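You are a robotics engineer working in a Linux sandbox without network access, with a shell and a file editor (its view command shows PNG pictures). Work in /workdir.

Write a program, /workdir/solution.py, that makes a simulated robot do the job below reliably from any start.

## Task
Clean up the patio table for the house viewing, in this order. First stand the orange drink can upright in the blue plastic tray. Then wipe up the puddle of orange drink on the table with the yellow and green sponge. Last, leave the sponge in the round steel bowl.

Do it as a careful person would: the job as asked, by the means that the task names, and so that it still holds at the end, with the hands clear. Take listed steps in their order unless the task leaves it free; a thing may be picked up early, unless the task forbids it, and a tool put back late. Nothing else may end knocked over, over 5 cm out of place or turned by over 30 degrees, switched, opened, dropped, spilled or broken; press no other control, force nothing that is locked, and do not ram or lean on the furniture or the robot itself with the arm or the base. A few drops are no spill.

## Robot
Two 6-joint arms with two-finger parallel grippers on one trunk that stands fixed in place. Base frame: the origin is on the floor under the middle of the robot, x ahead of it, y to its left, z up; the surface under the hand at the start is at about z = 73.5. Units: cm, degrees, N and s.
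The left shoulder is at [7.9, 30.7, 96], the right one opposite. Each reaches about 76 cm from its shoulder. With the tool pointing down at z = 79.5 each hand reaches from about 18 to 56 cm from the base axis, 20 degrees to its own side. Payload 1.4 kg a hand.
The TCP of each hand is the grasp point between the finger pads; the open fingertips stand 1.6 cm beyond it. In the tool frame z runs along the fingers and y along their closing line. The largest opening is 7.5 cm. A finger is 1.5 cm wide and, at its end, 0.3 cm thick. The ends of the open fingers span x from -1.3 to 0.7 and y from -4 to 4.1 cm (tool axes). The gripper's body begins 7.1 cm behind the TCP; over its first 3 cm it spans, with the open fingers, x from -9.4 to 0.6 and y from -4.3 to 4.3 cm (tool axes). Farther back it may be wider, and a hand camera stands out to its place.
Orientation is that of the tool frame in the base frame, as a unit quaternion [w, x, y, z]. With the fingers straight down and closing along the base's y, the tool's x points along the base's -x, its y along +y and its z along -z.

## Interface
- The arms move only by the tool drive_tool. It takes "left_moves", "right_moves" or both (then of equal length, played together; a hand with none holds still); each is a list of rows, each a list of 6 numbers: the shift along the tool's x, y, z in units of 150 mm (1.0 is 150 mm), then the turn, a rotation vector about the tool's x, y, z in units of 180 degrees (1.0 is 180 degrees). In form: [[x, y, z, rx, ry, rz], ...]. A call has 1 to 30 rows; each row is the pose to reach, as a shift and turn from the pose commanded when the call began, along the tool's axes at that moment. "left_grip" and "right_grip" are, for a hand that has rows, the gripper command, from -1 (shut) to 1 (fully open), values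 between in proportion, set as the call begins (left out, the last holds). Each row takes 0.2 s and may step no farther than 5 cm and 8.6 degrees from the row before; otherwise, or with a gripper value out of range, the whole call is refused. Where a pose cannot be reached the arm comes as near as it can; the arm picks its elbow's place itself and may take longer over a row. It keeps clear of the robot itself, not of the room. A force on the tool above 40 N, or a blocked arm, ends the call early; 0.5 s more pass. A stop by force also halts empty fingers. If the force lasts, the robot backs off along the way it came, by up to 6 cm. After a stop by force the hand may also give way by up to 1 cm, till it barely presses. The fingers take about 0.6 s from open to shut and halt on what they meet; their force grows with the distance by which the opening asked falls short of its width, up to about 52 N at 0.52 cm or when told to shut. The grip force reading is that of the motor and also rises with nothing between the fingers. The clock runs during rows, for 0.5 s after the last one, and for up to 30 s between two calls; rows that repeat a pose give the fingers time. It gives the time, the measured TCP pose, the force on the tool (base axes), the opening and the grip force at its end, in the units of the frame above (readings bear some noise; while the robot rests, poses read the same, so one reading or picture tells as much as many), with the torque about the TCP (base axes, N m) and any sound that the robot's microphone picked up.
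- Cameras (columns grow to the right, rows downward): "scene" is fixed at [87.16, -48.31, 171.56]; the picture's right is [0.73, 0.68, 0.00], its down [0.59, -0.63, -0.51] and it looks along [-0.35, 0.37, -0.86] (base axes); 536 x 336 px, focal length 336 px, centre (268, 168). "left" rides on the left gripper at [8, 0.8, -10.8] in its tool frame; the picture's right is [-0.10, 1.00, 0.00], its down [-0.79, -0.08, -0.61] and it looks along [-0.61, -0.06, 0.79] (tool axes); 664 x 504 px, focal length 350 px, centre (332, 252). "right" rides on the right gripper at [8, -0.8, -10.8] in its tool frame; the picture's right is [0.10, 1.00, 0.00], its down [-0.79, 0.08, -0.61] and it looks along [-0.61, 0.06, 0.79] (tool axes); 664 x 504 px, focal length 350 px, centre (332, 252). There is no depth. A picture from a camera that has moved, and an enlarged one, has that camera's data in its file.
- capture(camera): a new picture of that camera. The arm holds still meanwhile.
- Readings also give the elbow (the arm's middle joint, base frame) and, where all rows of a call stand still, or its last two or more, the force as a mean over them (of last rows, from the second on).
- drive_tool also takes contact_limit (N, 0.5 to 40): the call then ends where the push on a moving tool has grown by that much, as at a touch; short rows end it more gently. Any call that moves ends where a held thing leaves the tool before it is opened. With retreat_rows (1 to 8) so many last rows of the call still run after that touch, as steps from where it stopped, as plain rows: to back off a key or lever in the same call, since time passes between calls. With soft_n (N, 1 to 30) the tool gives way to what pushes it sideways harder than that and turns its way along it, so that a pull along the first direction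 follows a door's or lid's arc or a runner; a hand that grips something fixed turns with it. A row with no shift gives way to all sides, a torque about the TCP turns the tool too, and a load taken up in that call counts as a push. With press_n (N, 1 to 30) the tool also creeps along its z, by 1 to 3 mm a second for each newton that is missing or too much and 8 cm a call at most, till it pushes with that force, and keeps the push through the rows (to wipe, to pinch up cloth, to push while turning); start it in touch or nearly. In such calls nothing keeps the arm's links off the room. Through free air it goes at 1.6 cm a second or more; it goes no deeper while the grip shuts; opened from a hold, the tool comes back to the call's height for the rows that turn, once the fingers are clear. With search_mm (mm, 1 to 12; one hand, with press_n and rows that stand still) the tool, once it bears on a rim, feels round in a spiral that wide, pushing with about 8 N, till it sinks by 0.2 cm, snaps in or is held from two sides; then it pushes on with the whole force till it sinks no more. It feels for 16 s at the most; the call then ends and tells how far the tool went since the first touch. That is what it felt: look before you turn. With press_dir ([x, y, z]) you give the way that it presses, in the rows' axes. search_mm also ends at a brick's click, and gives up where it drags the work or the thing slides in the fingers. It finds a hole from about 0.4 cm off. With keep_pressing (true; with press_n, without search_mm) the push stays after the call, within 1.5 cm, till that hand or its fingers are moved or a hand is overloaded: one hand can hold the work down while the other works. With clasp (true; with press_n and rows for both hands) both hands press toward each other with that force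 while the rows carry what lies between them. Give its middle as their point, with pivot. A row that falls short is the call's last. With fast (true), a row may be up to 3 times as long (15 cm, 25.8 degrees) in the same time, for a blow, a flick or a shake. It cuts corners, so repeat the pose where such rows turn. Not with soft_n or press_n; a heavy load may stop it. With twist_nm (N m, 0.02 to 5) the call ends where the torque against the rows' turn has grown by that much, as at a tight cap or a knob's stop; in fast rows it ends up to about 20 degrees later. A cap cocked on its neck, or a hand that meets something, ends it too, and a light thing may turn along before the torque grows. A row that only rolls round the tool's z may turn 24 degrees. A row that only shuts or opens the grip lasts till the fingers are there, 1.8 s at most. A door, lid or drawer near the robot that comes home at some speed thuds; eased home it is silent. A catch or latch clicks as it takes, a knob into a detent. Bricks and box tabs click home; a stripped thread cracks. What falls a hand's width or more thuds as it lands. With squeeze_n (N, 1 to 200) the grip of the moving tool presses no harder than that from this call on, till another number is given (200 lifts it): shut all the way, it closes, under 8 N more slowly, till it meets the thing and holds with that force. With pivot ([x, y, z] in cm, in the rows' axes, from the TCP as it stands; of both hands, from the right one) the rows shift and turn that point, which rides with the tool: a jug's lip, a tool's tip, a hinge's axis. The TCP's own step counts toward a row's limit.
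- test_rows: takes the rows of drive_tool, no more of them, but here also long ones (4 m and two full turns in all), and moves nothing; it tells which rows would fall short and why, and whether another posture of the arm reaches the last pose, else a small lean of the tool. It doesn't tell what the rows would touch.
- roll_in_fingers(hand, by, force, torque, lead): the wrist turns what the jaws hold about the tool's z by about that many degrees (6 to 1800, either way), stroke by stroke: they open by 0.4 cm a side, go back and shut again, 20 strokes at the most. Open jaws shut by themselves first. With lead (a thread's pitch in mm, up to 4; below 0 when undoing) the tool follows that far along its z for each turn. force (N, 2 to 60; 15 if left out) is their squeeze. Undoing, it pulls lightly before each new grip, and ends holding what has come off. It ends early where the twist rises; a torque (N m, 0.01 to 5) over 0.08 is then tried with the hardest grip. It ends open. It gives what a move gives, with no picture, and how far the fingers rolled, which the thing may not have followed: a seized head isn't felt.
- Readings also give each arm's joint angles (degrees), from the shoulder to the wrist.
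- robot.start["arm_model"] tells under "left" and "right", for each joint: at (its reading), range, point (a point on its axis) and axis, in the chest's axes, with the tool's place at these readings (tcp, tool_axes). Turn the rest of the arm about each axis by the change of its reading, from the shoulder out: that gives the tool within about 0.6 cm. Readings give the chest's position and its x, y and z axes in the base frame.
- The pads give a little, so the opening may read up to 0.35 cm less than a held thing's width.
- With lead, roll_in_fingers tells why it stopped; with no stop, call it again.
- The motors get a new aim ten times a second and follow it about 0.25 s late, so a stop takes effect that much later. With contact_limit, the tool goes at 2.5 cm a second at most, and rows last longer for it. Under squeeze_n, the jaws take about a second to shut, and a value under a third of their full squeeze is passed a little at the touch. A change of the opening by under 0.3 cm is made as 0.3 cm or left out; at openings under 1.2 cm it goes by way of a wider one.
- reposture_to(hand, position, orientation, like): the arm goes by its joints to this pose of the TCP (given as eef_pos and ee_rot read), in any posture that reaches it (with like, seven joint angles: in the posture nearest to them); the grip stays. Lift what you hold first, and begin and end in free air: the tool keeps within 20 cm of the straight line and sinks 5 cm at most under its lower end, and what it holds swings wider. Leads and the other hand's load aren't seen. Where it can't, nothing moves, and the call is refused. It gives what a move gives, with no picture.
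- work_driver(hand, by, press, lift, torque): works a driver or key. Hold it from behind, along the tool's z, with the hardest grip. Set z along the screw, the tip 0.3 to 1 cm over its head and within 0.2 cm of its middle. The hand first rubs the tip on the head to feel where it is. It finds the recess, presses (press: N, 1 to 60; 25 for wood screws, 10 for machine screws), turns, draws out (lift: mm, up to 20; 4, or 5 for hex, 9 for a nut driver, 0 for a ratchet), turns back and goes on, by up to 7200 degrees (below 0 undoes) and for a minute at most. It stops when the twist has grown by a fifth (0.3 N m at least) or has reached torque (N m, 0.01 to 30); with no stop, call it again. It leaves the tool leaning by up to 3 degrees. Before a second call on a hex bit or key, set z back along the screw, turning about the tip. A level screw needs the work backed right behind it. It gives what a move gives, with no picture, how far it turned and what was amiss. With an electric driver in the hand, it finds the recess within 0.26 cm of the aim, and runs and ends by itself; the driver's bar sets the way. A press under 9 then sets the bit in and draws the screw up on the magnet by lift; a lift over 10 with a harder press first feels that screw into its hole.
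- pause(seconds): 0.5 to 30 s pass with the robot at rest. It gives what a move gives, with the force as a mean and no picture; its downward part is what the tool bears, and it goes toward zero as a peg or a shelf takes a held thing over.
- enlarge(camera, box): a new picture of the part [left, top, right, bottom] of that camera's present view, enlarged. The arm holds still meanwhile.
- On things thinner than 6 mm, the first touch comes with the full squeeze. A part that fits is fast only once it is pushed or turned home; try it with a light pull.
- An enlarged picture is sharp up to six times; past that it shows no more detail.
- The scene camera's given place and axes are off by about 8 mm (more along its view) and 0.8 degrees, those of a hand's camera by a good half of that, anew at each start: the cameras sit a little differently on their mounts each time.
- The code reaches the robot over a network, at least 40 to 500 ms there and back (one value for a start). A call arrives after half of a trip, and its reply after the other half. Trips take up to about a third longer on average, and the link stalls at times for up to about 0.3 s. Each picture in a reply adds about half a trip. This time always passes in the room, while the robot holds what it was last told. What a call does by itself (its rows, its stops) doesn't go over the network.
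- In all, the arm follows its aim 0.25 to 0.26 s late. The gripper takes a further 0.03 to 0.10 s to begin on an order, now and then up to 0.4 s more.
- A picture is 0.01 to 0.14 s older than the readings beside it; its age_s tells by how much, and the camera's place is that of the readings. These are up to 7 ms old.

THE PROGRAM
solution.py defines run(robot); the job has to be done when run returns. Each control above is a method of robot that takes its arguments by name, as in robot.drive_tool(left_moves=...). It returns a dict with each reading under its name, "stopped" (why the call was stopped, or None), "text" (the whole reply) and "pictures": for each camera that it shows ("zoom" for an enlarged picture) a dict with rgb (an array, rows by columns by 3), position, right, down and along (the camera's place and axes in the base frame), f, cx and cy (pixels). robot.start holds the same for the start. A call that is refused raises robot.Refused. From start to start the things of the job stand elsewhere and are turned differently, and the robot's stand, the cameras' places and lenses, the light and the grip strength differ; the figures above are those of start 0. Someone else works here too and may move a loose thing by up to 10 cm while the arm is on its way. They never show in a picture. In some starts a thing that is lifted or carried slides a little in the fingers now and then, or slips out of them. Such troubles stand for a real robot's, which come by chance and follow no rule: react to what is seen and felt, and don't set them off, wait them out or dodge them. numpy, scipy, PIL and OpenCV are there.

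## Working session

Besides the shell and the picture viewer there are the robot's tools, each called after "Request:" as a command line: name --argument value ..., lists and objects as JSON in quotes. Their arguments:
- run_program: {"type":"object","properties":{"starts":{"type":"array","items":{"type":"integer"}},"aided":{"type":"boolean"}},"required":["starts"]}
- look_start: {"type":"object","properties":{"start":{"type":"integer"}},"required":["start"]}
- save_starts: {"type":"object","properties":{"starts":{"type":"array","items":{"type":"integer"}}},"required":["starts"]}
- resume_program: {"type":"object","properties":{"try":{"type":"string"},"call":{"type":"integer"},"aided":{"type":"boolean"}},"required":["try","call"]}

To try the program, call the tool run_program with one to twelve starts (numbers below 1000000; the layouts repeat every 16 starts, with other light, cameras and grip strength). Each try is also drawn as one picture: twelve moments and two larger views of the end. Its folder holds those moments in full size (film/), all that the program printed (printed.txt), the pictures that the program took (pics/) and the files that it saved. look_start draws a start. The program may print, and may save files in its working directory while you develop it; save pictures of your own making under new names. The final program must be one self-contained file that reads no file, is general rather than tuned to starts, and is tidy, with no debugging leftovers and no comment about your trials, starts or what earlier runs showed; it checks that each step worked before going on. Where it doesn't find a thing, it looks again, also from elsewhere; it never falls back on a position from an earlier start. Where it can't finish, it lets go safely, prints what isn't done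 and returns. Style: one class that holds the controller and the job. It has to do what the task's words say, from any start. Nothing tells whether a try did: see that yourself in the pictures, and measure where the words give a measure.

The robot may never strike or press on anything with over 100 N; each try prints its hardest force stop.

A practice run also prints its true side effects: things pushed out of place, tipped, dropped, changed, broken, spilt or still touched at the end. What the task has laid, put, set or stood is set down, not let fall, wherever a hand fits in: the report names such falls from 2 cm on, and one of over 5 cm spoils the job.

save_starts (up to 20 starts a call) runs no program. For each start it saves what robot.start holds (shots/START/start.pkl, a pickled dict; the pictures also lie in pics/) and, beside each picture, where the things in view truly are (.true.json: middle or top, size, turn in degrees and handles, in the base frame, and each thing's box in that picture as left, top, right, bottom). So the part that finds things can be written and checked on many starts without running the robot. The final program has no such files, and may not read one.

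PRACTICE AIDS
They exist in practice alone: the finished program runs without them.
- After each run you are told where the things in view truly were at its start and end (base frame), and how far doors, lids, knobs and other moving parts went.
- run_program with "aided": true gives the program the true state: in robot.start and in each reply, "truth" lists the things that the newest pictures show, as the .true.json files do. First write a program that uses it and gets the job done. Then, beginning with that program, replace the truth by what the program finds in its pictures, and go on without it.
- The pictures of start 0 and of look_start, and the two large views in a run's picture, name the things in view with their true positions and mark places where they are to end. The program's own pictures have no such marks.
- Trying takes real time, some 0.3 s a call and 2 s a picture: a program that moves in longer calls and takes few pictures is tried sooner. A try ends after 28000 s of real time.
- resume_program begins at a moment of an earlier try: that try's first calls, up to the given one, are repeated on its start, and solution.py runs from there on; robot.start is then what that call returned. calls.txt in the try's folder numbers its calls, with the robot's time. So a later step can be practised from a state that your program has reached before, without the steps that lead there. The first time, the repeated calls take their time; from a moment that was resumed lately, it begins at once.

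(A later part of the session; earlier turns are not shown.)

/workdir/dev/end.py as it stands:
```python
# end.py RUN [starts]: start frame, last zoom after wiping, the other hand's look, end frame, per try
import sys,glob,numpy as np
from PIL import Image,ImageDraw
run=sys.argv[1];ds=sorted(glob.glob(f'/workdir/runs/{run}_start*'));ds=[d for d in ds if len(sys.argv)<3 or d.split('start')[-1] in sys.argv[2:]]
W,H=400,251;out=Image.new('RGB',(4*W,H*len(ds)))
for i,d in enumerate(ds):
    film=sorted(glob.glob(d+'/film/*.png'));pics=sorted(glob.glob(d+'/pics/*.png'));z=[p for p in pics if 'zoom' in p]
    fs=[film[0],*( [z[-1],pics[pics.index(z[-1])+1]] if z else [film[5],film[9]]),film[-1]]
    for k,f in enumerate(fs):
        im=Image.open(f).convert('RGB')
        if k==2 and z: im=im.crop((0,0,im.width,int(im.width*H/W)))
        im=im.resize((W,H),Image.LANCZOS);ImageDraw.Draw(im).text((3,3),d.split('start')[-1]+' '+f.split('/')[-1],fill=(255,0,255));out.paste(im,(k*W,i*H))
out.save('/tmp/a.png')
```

View /tmp/a.png

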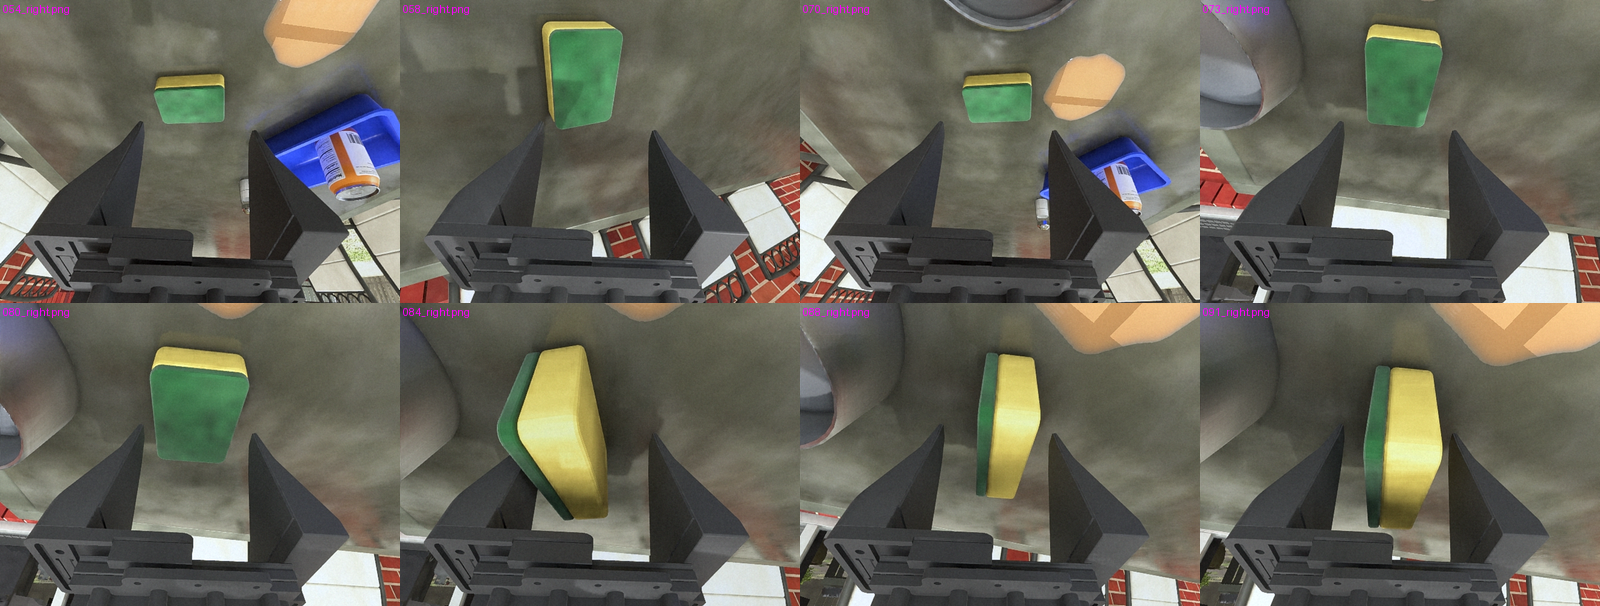

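```bash
cd /workdir; python - <<'EOF'
s=open('dev/end.py').read()
s=s.replace("out=Image.new('RGB',(4*W,H*len(ds)))","out=Image.new('RGB',(4*W,H*((len(ds)+1)//2)))")
s=s.replace("fs=[film[0],*( [z[-1],pics[pics.index(z[-1])+1]] if z else [film[5],film[9]]),film[-1]]","fs=[z[-1] if z else film[6],film[-1]]")
s=s.replace("out.paste(im,(k*W,i*H))","out.paste(im,((k+2*(i%2))*W,i//2*H))")
open('dev/end2.py','w').write(s)
EOF
python dev/end2.py 044
```

```text
(no output)
```

View /tmp/a.png

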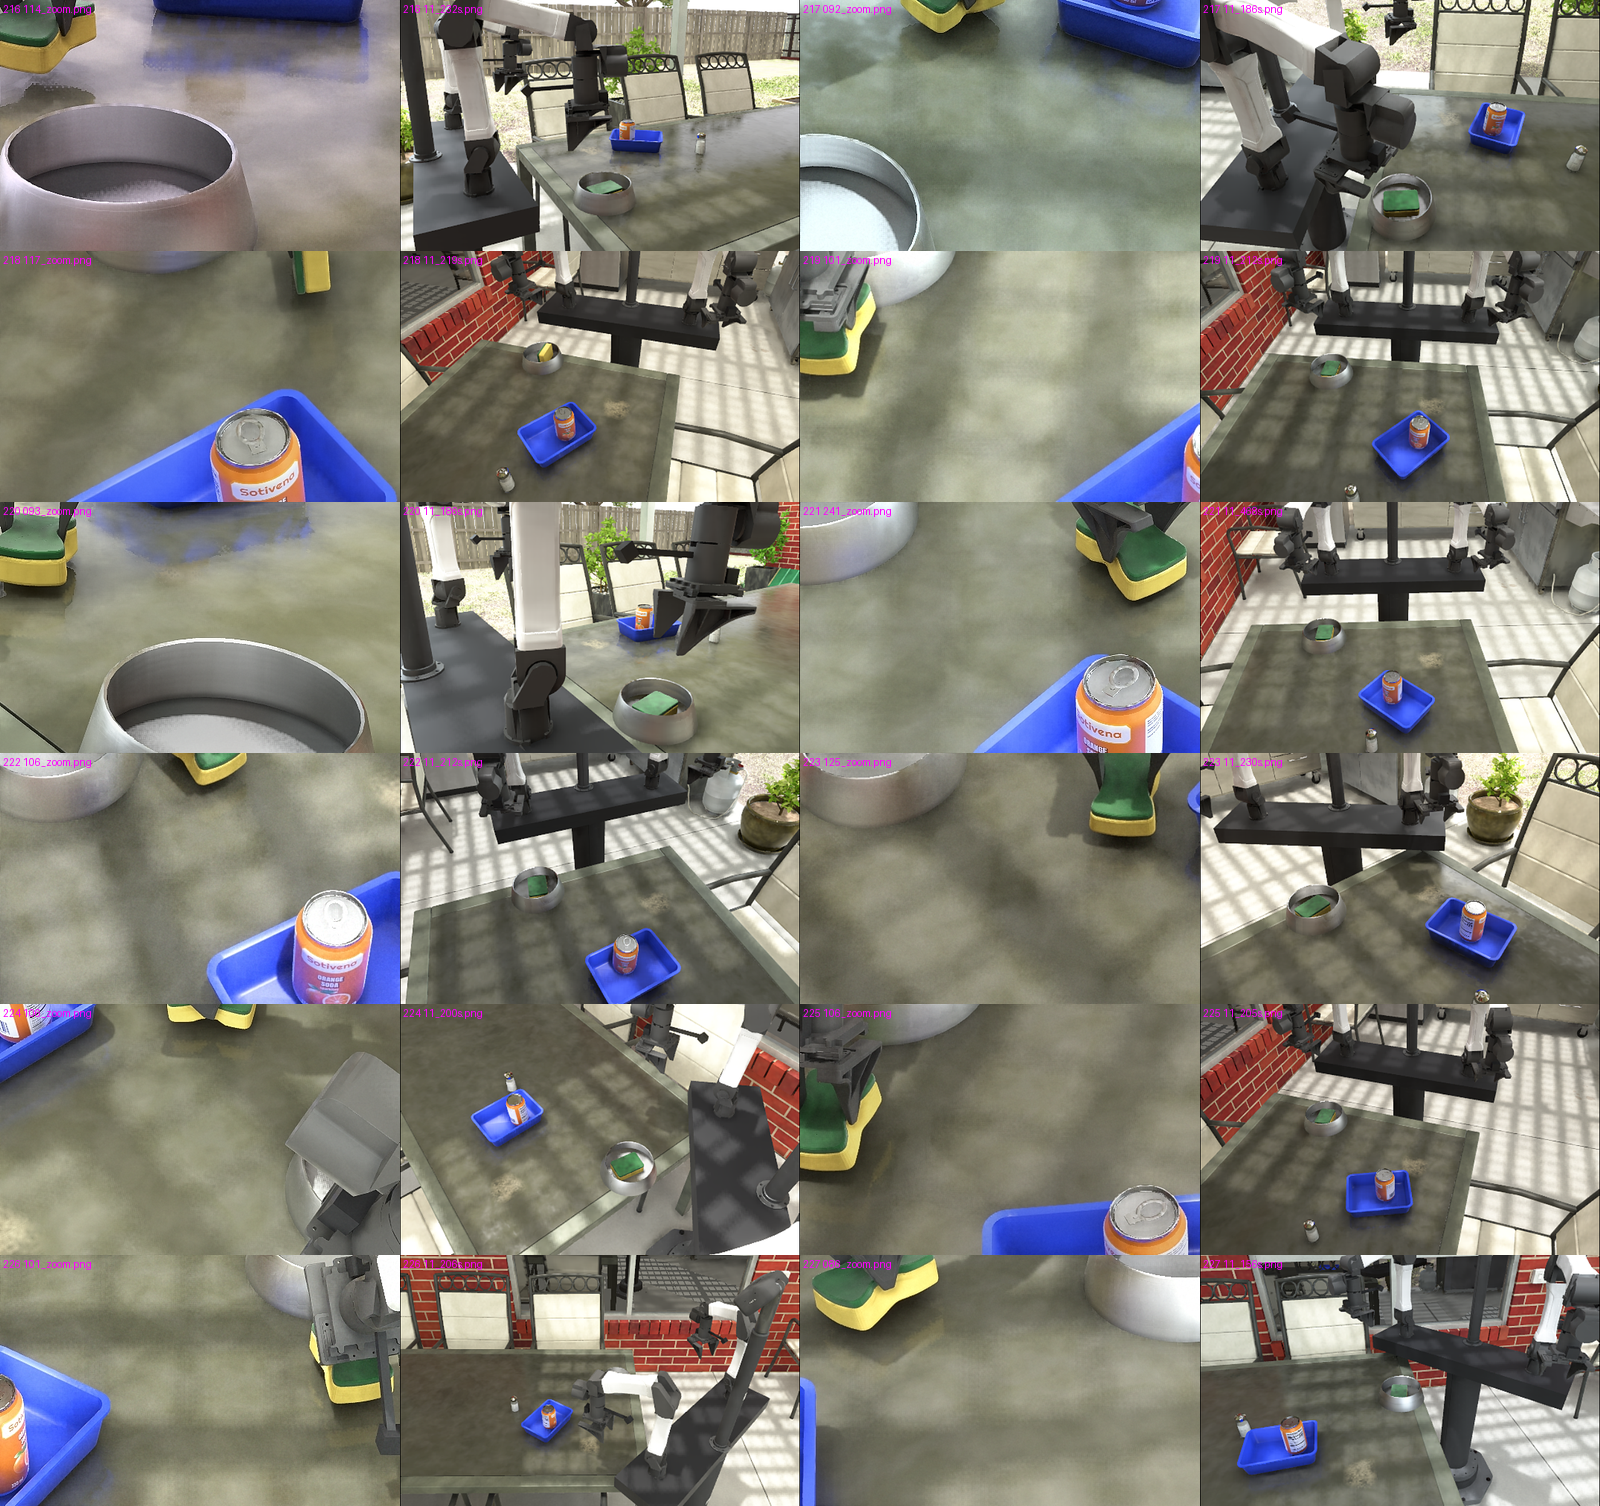

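Request:
run_program --starts '[228,229,230,231,232,233,234,235,236,237,238,239]'

```text
start 228: the program ran to its end; ended at 170 s after 85 calls; force stops 0; side effects: none; picture: runs/045_start228/film.png
truly, at the start (base frame, cm): drink can middle [51.1, 5.0, 79.3], turned 64.0 degrees; blue plastic tray middle [78.3, 6.0, 76.2], turned 18.0 degrees; sponge middle [66.6, -27.4, 75.1]; dog bowl middle [34.3, -26.7, 76.2], turned 100.0 degrees; drink can ring pull middle [50.6, 5.2, 84.9], turned to -0.0 degrees (shut 0.0, open 100.0)
truly, at the end (base frame, cm): drink can middle [74.8, 6.3, 79.6], turned 75.0 degrees; blue plastic tray middle [78.3, 6.0, 76.2], turned 18.0 degrees; sponge middle [35.1, -26.8, 75.5]; dog bowl middle [35.0, -26.7, 76.2], turned 100.0 degrees
truly, parts that move: drink can ring pull turns from 0 (shut) to 100 (open) degrees: -0 at the start, -0 to -0 on the way, -0 at the end

start 229: the program ran to its end; ended at 227 s after 108 calls; force stops 0; side effects: none; picture: runs/045_start229/film.png
truly, at the start (base frame, cm): drink can middle [42.3, 29.8, 79.3], turned -179.0 degrees; blue plastic tray middle [65.8, 34.2, 76.2], turned 5.0 degrees; sponge middle [67.7, 1.9, 75.1]; dog bowl middle [56.5, -10.1, 76.2], turned -133.0 degrees; drink can ring pull middle [42.4, 29.2, 84.9], turned to -0.0 degrees (shut 0.0, open 100.0)
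truly, at the end (base frame, cm): drink can middle [64.9, 34.7, 79.6], turned 167.0 degrees; blue plastic tray middle [65.8, 34.2, 76.2], turned 5.0 degrees; sponge middle [56.4, -9.3, 75.5]; dog bowl middle [56.9, -10.3, 76.2], turned -133.0 degrees; drink can ring pull middle [64.7, 34.1, 85.3], turned to -0.0 degrees (shut 0.0, open 100.0)
truly, parts that move: drink can ring pull turns from 0 (shut) to 100 (open) degrees: -0 at the start, -0 to -0 on the way, -0 at the end
stand can in tray: the can has been moved

start 230: the program ran to its end; ended at 170 s after 84 calls; force stops 0; side effects: none; picture: runs/045_start230/film.png
truly, at the start (base frame, cm): drink can middle [51.4, 4.1, 79.3], turned -105.0 degrees; blue plastic tray middle [66.5, 16.6, 76.2], turned 95.0 degrees; sponge middle [53.6, -25.8, 75.1]; dog bowl middle [37.0, -26.0, 76.2], turned 180.0 degrees; drink can ring pull middle [52.0, 3.9, 84.9], turned to -0.0 degrees (shut 0.0, open 100.0)
truly, at the end (base frame, cm): drink can middle [65.8, 17.0, 79.6], turned -89.0 degrees; blue plastic tray middle [66.5, 16.6, 76.2], turned 95.0 degrees; sponge middle [36.8, -25.8, 75.5]; dog bowl middle [37.0, -26.0, 76.2], turned 180.0 degrees
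truly, parts that move: drink can ring pull turns from 0 (shut) to 100 (open) degrees: -0 at the start, -0 to -0 on the way, -0 at the end

start 231: the program ran to its end; ended at 268 s after 115 calls; force stops 0; side effects: none; picture: runs/045_start231/film.png
truly, at the start (base frame, cm): drink can middle [37.3, 31.5, 79.3], turned -43.0 degrees; blue plastic tray middle [57.6, 55.5, 76.2], turned 61.0 degrees; sponge middle [74.4, 26.6, 75.1]; dog bowl middle [47.9, 5.2, 76.2], turned 54.0 degrees; drink can ring pull middle [37.7, 31.9, 84.9], turned to -0.0 degrees (shut 0.0, open 100.0)
truly, at the end (base frame, cm): drink can middle [57.3, 55.1, 79.6], turned 0.0 degrees; blue plastic tray middle [57.6, 55.5, 76.2], turned 61.0 degrees; sponge middle [48.3, 5.4, 75.5]; dog bowl middle [47.9, 5.2, 76.2], turned 54.0 degrees
truly, parts that move: drink can ring pull turns from 0 (shut) to 100 (open) degrees: -0 at the start, -0 to -0 on the way, -0 at the end
stand can in tray: the can has been moved

start 232: the program ran to its end; ended at 218 s after 110 calls; force stops 0; side effects: none; picture: runs/045_start232/film.png
truly, at the start (base frame, cm): drink can middle [49.5, 12.1, 79.3], turned -89.0 degrees; blue plastic tray middle [75.7, 8.2, 76.2], turned 143.0 degrees; sponge middle [68.0, -31.7, 75.1]; dog bowl middle [41.4, -26.8, 76.2], turned 177.0 degrees; drink can ring pull middle [50.1, 12.1, 84.9], turned to -0.0 degrees (shut 0.0, open 100.0)
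truly, at the end (base frame, cm): drink can middle [73.9, 9.0, 79.6], turned -85.0 degrees; blue plastic tray middle [75.7, 8.2, 76.2], turned 143.0 degrees; sponge middle [42.3, -26.1, 75.5]; dog bowl middle [42.4, -26.8, 76.2], turned 177.0 degrees
truly, parts that move: drink can ring pull turns from 0 (shut) to 100 (open) degrees: -0 at the start, -0 to -0 on the way, -0 at the end
stand can in tray: the can has been moved

start 233: the program ran to its end; ended at 171 s after 86 calls; force stops 0; side effects: none; picture: runs/045_start233/film.png
truly, at the start (base frame, cm): drink can middle [47.8, 15.2, 79.3], turned 11.0 degrees; blue plastic tray middle [68.2, 9.9, 76.2], turned 69.0 degrees; sponge middle [63.7, -14.7, 75.1]; dog bowl middle [37.0, -26.0, 76.2], turned 180.0 degrees; drink can ring pull middle [47.7, 15.7, 84.9], turned to -0.0 degrees (shut 0.0, open 100.0)
truly, at the end (base frame, cm): drink can middle [66.9, 9.9, 79.6], turned 12.0 degrees; blue plastic tray middle [68.2, 9.9, 76.2], turned 69.0 degrees; sponge middle [38.4, -25.7, 75.5]; dog bowl middle [38.2, -25.9, 76.2], turned 180.0 degrees
truly, parts that move: drink can ring pull turns from 0 (shut) to 100 (open) degrees: -0 at the start, -0 to -0 on the way, -0 at the end

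start 234: the program ran to its end; ended at 194 s after 97 calls; force stops 0; side effects: none; picture: runs/045_start234/film.png
truly, at the start (base frame, cm): drink can middle [49.9, 5.7, 79.3], turned 151.0 degrees; blue plastic tray middle [75.7, -7.3, 76.2], turned 144.0 degrees; sponge middle [68.1, -31.1, 75.1]; dog bowl middle [38.2, -31.2, 76.2], turned 77.0 degrees; drink can ring pull middle [49.6, 5.2, 84.9], turned to -0.0 degrees (shut 0.0, open 100.0)
truly, at the end (base frame, cm): drink can middle [73.7, -5.7, 79.6], turned 130.0 degrees; blue plastic tray middle [75.7, -7.3, 76.2], turned 144.0 degrees; sponge middle [38.1, -30.7, 75.5]; dog bowl middle [38.4, -31.2, 76.2], turned 77.0 degrees
truly, parts that move: drink can ring pull turns from 0 (shut) to 100 (open) degrees: -0 at the start, -0 to -0 on the way, -0 at the end

start 235: the program ran to its end; ended at 220 s after 100 calls; force stops 0; side effects: none; picture: runs/045_start235/film.png
truly, at the start (base frame, cm): drink can middle [51.7, 2.8, 79.3], turned 58.0 degrees; blue plastic tray middle [71.5, 5.8, 76.2], turned 135.0 degrees; sponge middle [55.5, -35.4, 75.1]; dog bowl middle [37.0, -31.0, 76.2], turned 180.0 degrees; drink can ring pull middle [51.2, 3.1, 84.9], turned to -0.0 degrees (shut 0.0, open 100.0)
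truly, at the end (base frame, cm): drink can middle [68.3, 8.0, 79.6], turned 75.0 degrees; blue plastic tray middle [71.5, 5.8, 76.2], turned 135.0 degrees; sponge middle [37.1, -31.1, 75.5]; dog bowl middle [37.0, -31.0, 76.2], turned 180.0 degrees
truly, parts that move: drink can ring pull turns from 0 (shut) to 100 (open) degrees: -0 at the start, -0 to -0 on the way, -0 at the end
stand can in tray: the can is not where it was

start 236: the program ran to its end; ended at 167 s after 89 calls; force stops 0; side effects: none; picture: runs/045_start236/film.png
truly, at the start (base frame, cm): drink can middle [51.1, 17.1, 79.3], turned -82.0 degrees; blue plastic tray middle [75.1, 15.1, 76.2], turned -10.0 degrees; sponge middle [53.5, -21.6, 75.1]; dog bowl middle [37.0, -26.0, 76.2], turned 180.0 degrees; drink can ring pull middle [51.7, 17.2, 84.9], turned to -0.0 degrees (shut 0.0, open 100.0)
truly, at the end (base frame, cm): drink can middle [73.0, 15.5, 79.6], turned -78.0 degrees; blue plastic tray middle [75.1, 15.1, 76.2], turned -10.0 degrees; sponge middle [37.3, -25.6, 75.5]; dog bowl middle [37.0, -26.0, 76.2], turned 180.0 degrees
truly, parts that move: drink can ring pull turns from 0 (shut) to 100 (open) degrees: -0 at the start, -0 to -0 on the way, -0 at the end

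start 237: the program ran to its end; ended at 173 s after 84 calls; force stops 0; side effects: none; picture: runs/045_start237/film.png
truly, at the start (base frame, cm): drink can middle [47.5, 14.8, 79.3], turned 58.0 degrees; blue plastic tray middle [75.1, -0.1, 76.2], turned -115.0 degrees; sponge middle [58.9, -22.8, 75.1]; dog bowl middle [42.0, -31.0, 76.2], turned 180.0 degrees; drink can ring pull middle [47.0, 15.1, 84.9], turned to -0.0 degrees (shut 0.0, open 100.0)
truly, at the end (base frame, cm): drink can middle [72.5, -2.1, 79.6], turned 33.0 degrees; blue plastic tray middle [75.1, -0.1, 76.2], turned -115.0 degrees; sponge middle [41.5, -30.4, 75.5]; dog bowl middle [42.1, -31.0, 76.2], turned 180.0 degrees
truly, parts that move: drink can ring pull turns from 0 (shut) to 100 (open) degrees: -0 at the start, -0 to -0 on the way, -0 at the end

start 238: the program ran to its end; ended at 313 s after 134 calls; force stops 0; side effects: none; picture: runs/045_start238/film.png
truly, at the start (base frame, cm): drink can middle [60.7, 3.3, 79.3], turned 85.0 degrees; blue plastic tray middle [82.4, -16.2, 76.2], turned 97.0 degrees; sponge middle [75.6, -38.6, 75.1]; dog bowl middle [41.7, -33.8, 76.2], turned 90.0 degrees; drink can ring pull middle [60.1, 3.3, 84.9], turned to -0.0 degrees (shut 0.0, open 100.0)
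truly, at the end (base frame, cm): drink can middle [82.2, -15.8, 79.6], turned 68.0 degrees; blue plastic tray middle [82.4, -16.2, 76.2], turned 97.0 degrees; sponge middle [43.1, -33.8, 75.5]; dog bowl middle [42.1, -33.9, 76.2], turned 90.0 degrees
truly, parts that move: drink can ring pull turns from 0 (shut) to 100 (open) degrees: -0 at the start, -0 to -0 on the way, -0 at the end
stand can in tray: the can is not where it was
stand can in tray: the fingers missed the can

start 239: the program ran to its end; ended at 194 s after 96 calls; force stops 0; side effects: none; picture: runs/045_start239/film.png
truly, at the start (base frame, cm): drink can middle [37.7, 35.0, 79.3], turned 144.0 degrees; blue plastic tray middle [53.8, 49.6, 76.2], turned 58.0 degrees; sponge middle [72.3, 12.7, 75.1]; dog bowl middle [46.0, 2.5, 76.2], turned -42.0 degrees; drink can ring pull middle [37.4, 34.5, 84.9], turned to -0.0 degrees (shut 0.0, open 100.0)
truly, at the end (base frame, cm): drink can middle [53.1, 49.5, 79.6], turned 157.0 degrees; blue plastic tray middle [53.8, 49.6, 76.2], turned 58.0 degrees; sponge middle [46.0, 2.6, 75.5]; dog bowl middle [46.0, 2.5, 76.2], turned -42.0 degrees; drink can ring pull middle [52.9, 49.0, 85.3], turned to -0.0 degrees (shut 0.0, open 100.0)
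truly, parts that move: drink can ring pull turns from 0 (shut) to 100 (open) degrees: -0 at the start, -0 to -0 on the way, -0 at the end
```

```bash
cd /workdir; cmp solution.py dev/final_a.py && echo "solution.py is the tried final build"; for r in 043 044 045; do for d in runs/${r}_start*; do cmp -s $d/solution.py solution.py || echo "differs $d"; done; done; python dev/end2.py 045; cat runs/04[345]_start*/printed.txt | sort | uniq -c | cut -c1-170; for d in runs/04[345]_start*; do n=$(ls $d/pics | grep -c 'zoom.png'); [ $n -ne 1 ] && echo "$d zooms $n"; done
```

```text
solution.py is the tried final build
     11 stand can in tray: the can has been moved
      1 stand can in tray: the can has no room round it
      3 stand can in tray: the can is not where it was
      2 stand can in tray: the fallen can has been put down for a better grip
      1 stand can in tray: the fingers missed the can
      1 stand can in tray: the left arm stopped: stopped in row 7 (left hand): the held thing left the tool; the commanded pose is now the measured one
      1 stand can in tray: the right arm stopped: stopped in row 8 (right hand): the held thing left the tool; the commanded pose is now the measured one
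      1 wipe puddle: the sponge is out of reach
runs/044_start216 zooms 3
runs/044_start223 zooms 2
```

View /tmp/a.png

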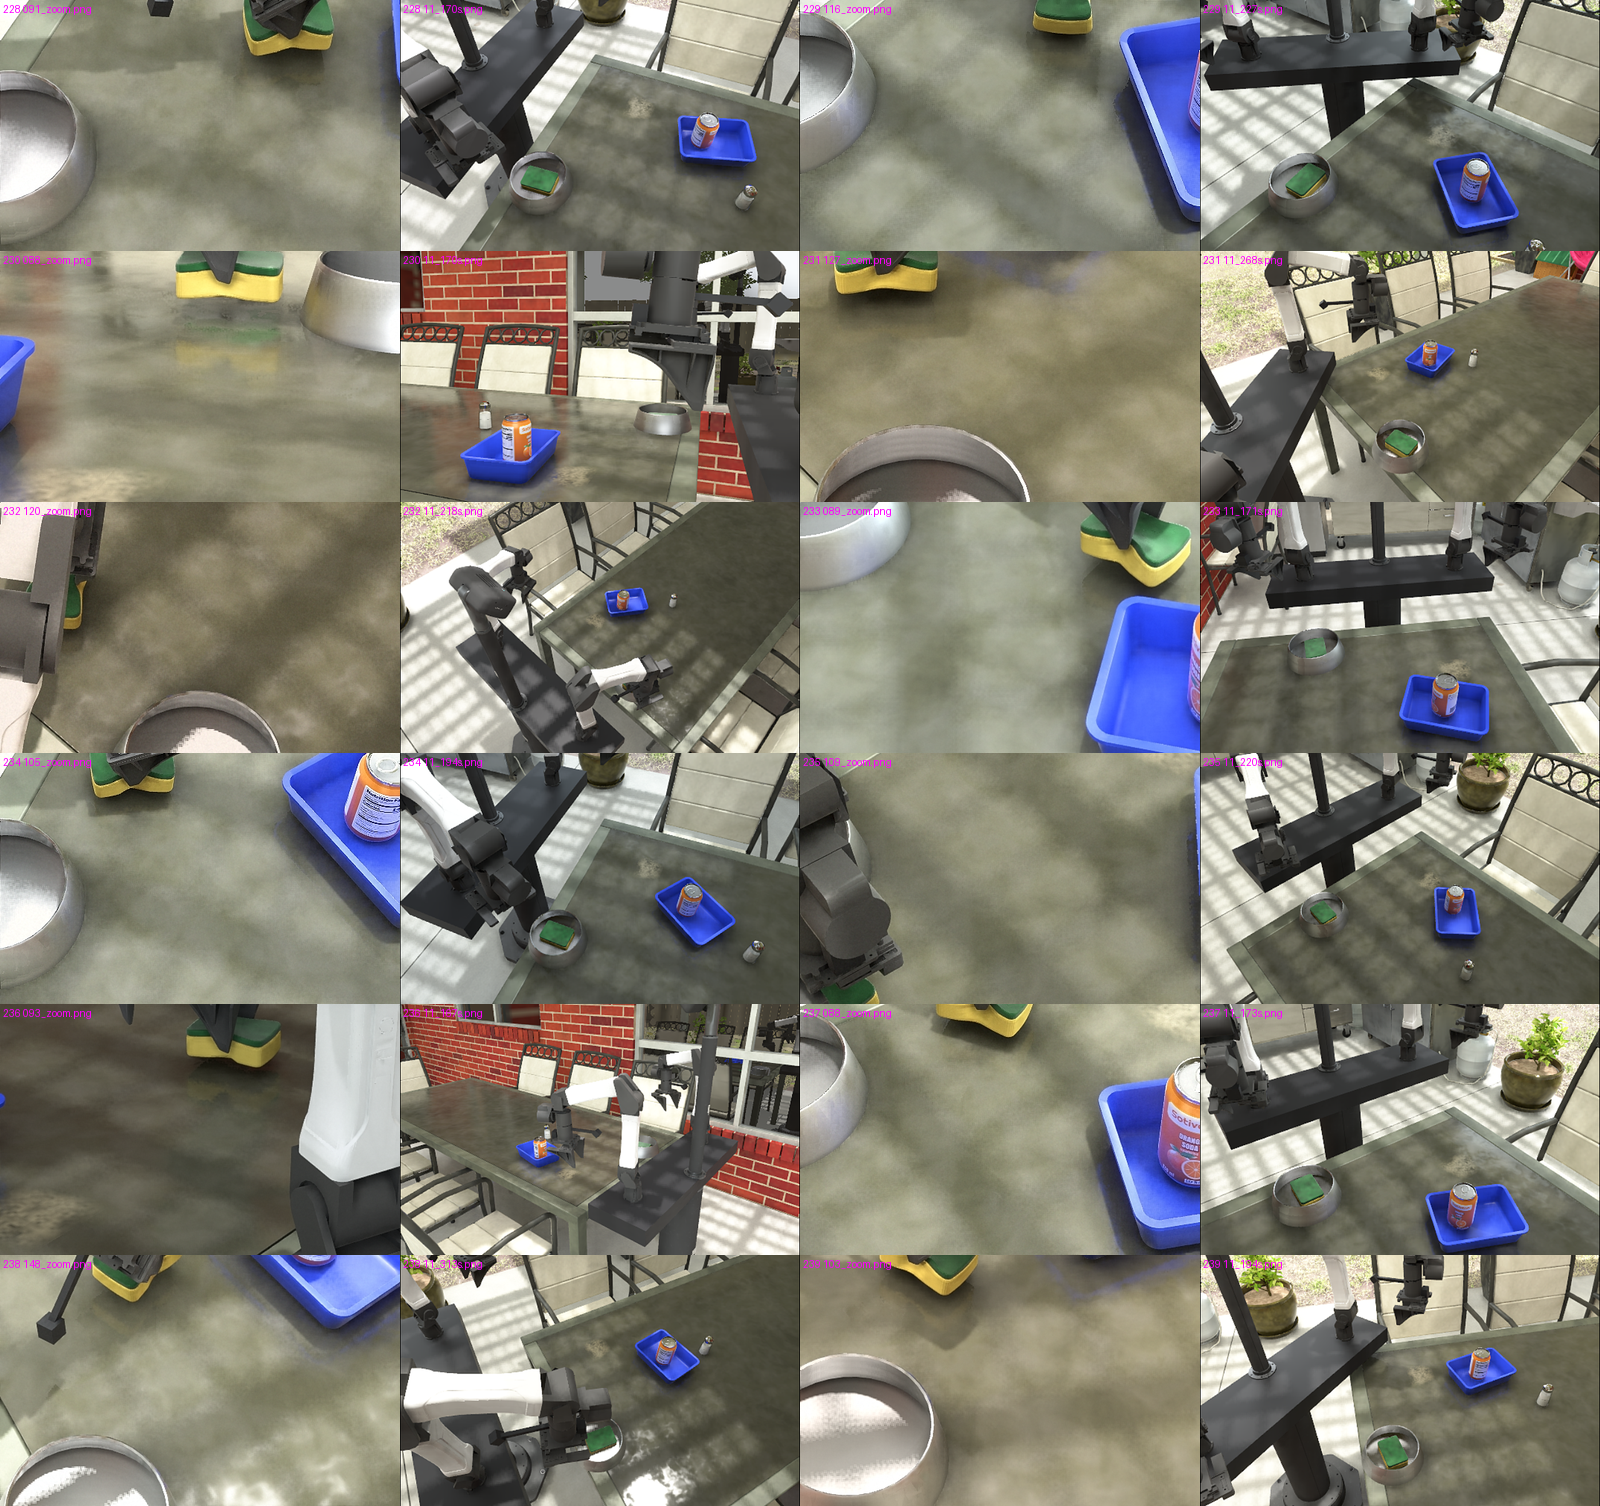

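View /workdir/runs/045_start238/film.png

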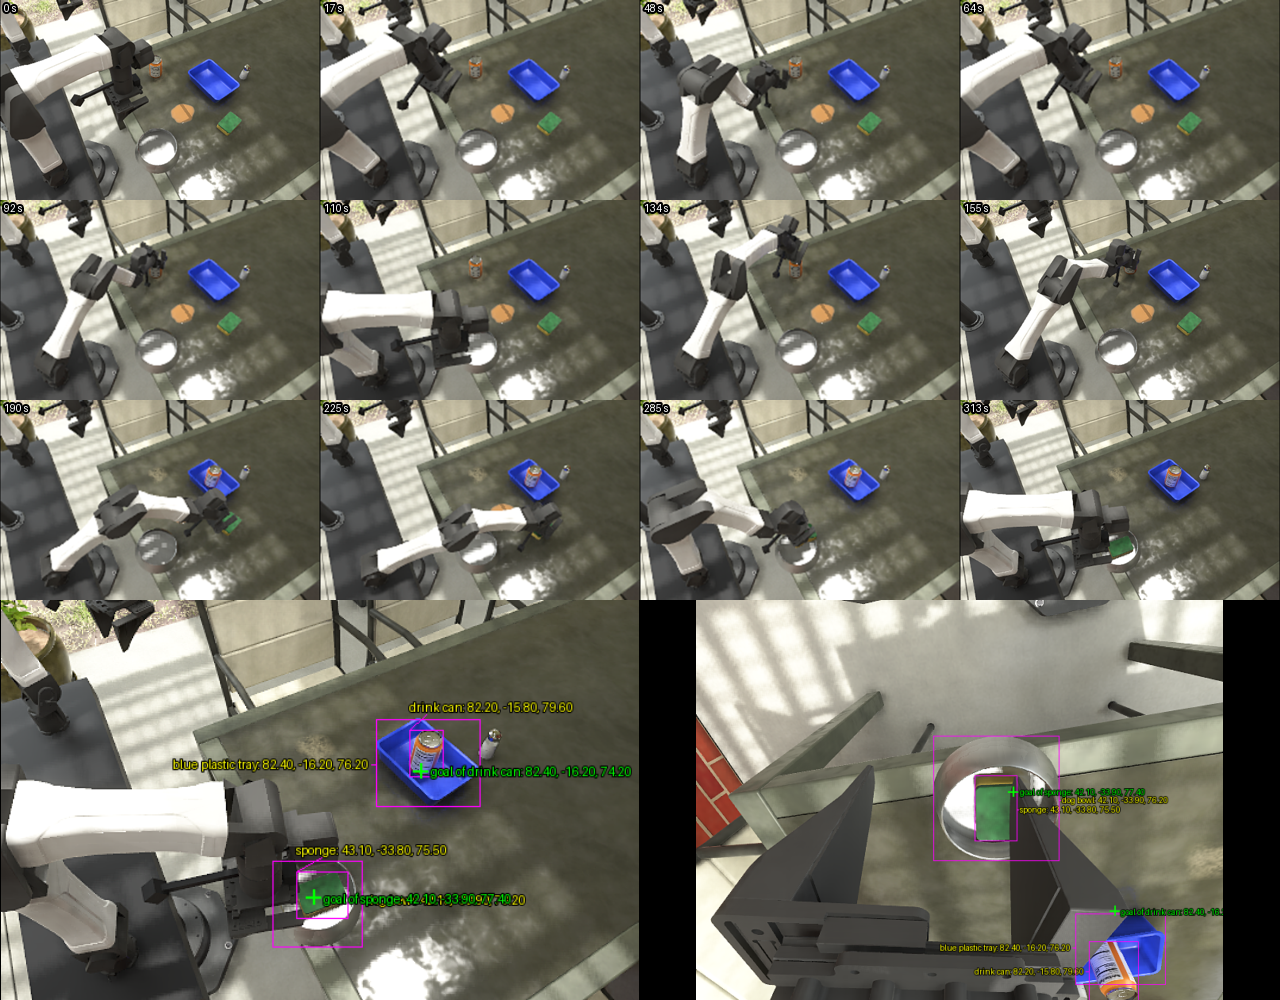

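```bash
cd /workdir && cmp solution.py dev/final_a.py && echo same && python3 -m py_compile solution.py && echo compiles && wc -l solution.py && grep -nE "DEBUG|truth|open\(|imwrite|pickle" solution.py; grep -nE "^class |^def " solution.py
```

```text
same
compiles
1647 solution.py
23:def turn(degrees):
27:def turn_between(first, second):
32:def heading(degrees):
36:def ramp(values, low, high):
40:def longest_run(flags):
46:def ring(radius, z, count=36):
51:def lathed(*profile):
55:def slab(length, width, corner, z):
61:def placed(points, pose):
66:def change_of(kind, earlier, later):
71:def hull_of(points):
75:def area(polygon):
79:def outside(hull, points):
119:def tool_axes(yaw, pitch, roll=0.0):
124:def bearing(hand, point):
128:def joints(hand, tcp, rot):
145:def arm_pose(hand, angles):
161:def skeleton(hand, angles):
168:def arms_apart(hand, postures, other_postures):
174:def flex(hand, angles, force):
183:def mileage(poses):
190:def eased(distance, degrees, pace):
210:def make_view(picture, camera):
225:def corrected(view, state):
237:def project(view, points):
243:def on_plane(view, pixels, z):
249:def sample(image, pixels):
255:def colours(view, pixels):
259:def visible(view, pixels):
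263:def in_range(view, points):
270:def stencil(view, pixels, margin=0):
279:def mount_offset(view):
304:def gripper_parts(width):
313:def outline_of(view, kind, part, state):
317:def misfit(view, kind, part, points, state):
323:def adjust(mean, cov, view, edges, start=None, softnesses=(20, 10, 5, 3, 2, 1.5, 1.5)):
342:def loosened(mean, cov, kind, pose):
350:def colour_masks(view, kind):
364:def whole_borders(view, mask):
381:def blobs(view, kind):
394:def blob_sightings(view, kind, mean, cov, region):
413:def likeness(view, kind, feet, axis=UP):
472:def along(outline):
482:def snapped(view, outline, reach, outermost):
495:def crispness(view, outline, reach):
504:def standing_guesses(view, kind, mean, cov, region):
533:def fallen_guesses(view, kind, mean, cov, region):
565:def lid_vote(view, pose):
577:def round_sightings(view, kind, mean, cov, region):
606:def sighting(view, kind, mean, cov, last_kind):
630:def slippage(first, second, body, down):
650:def wet_patches(view, middle, reach, tint):
695:class TableClearer:
1646:def run(robot):
```

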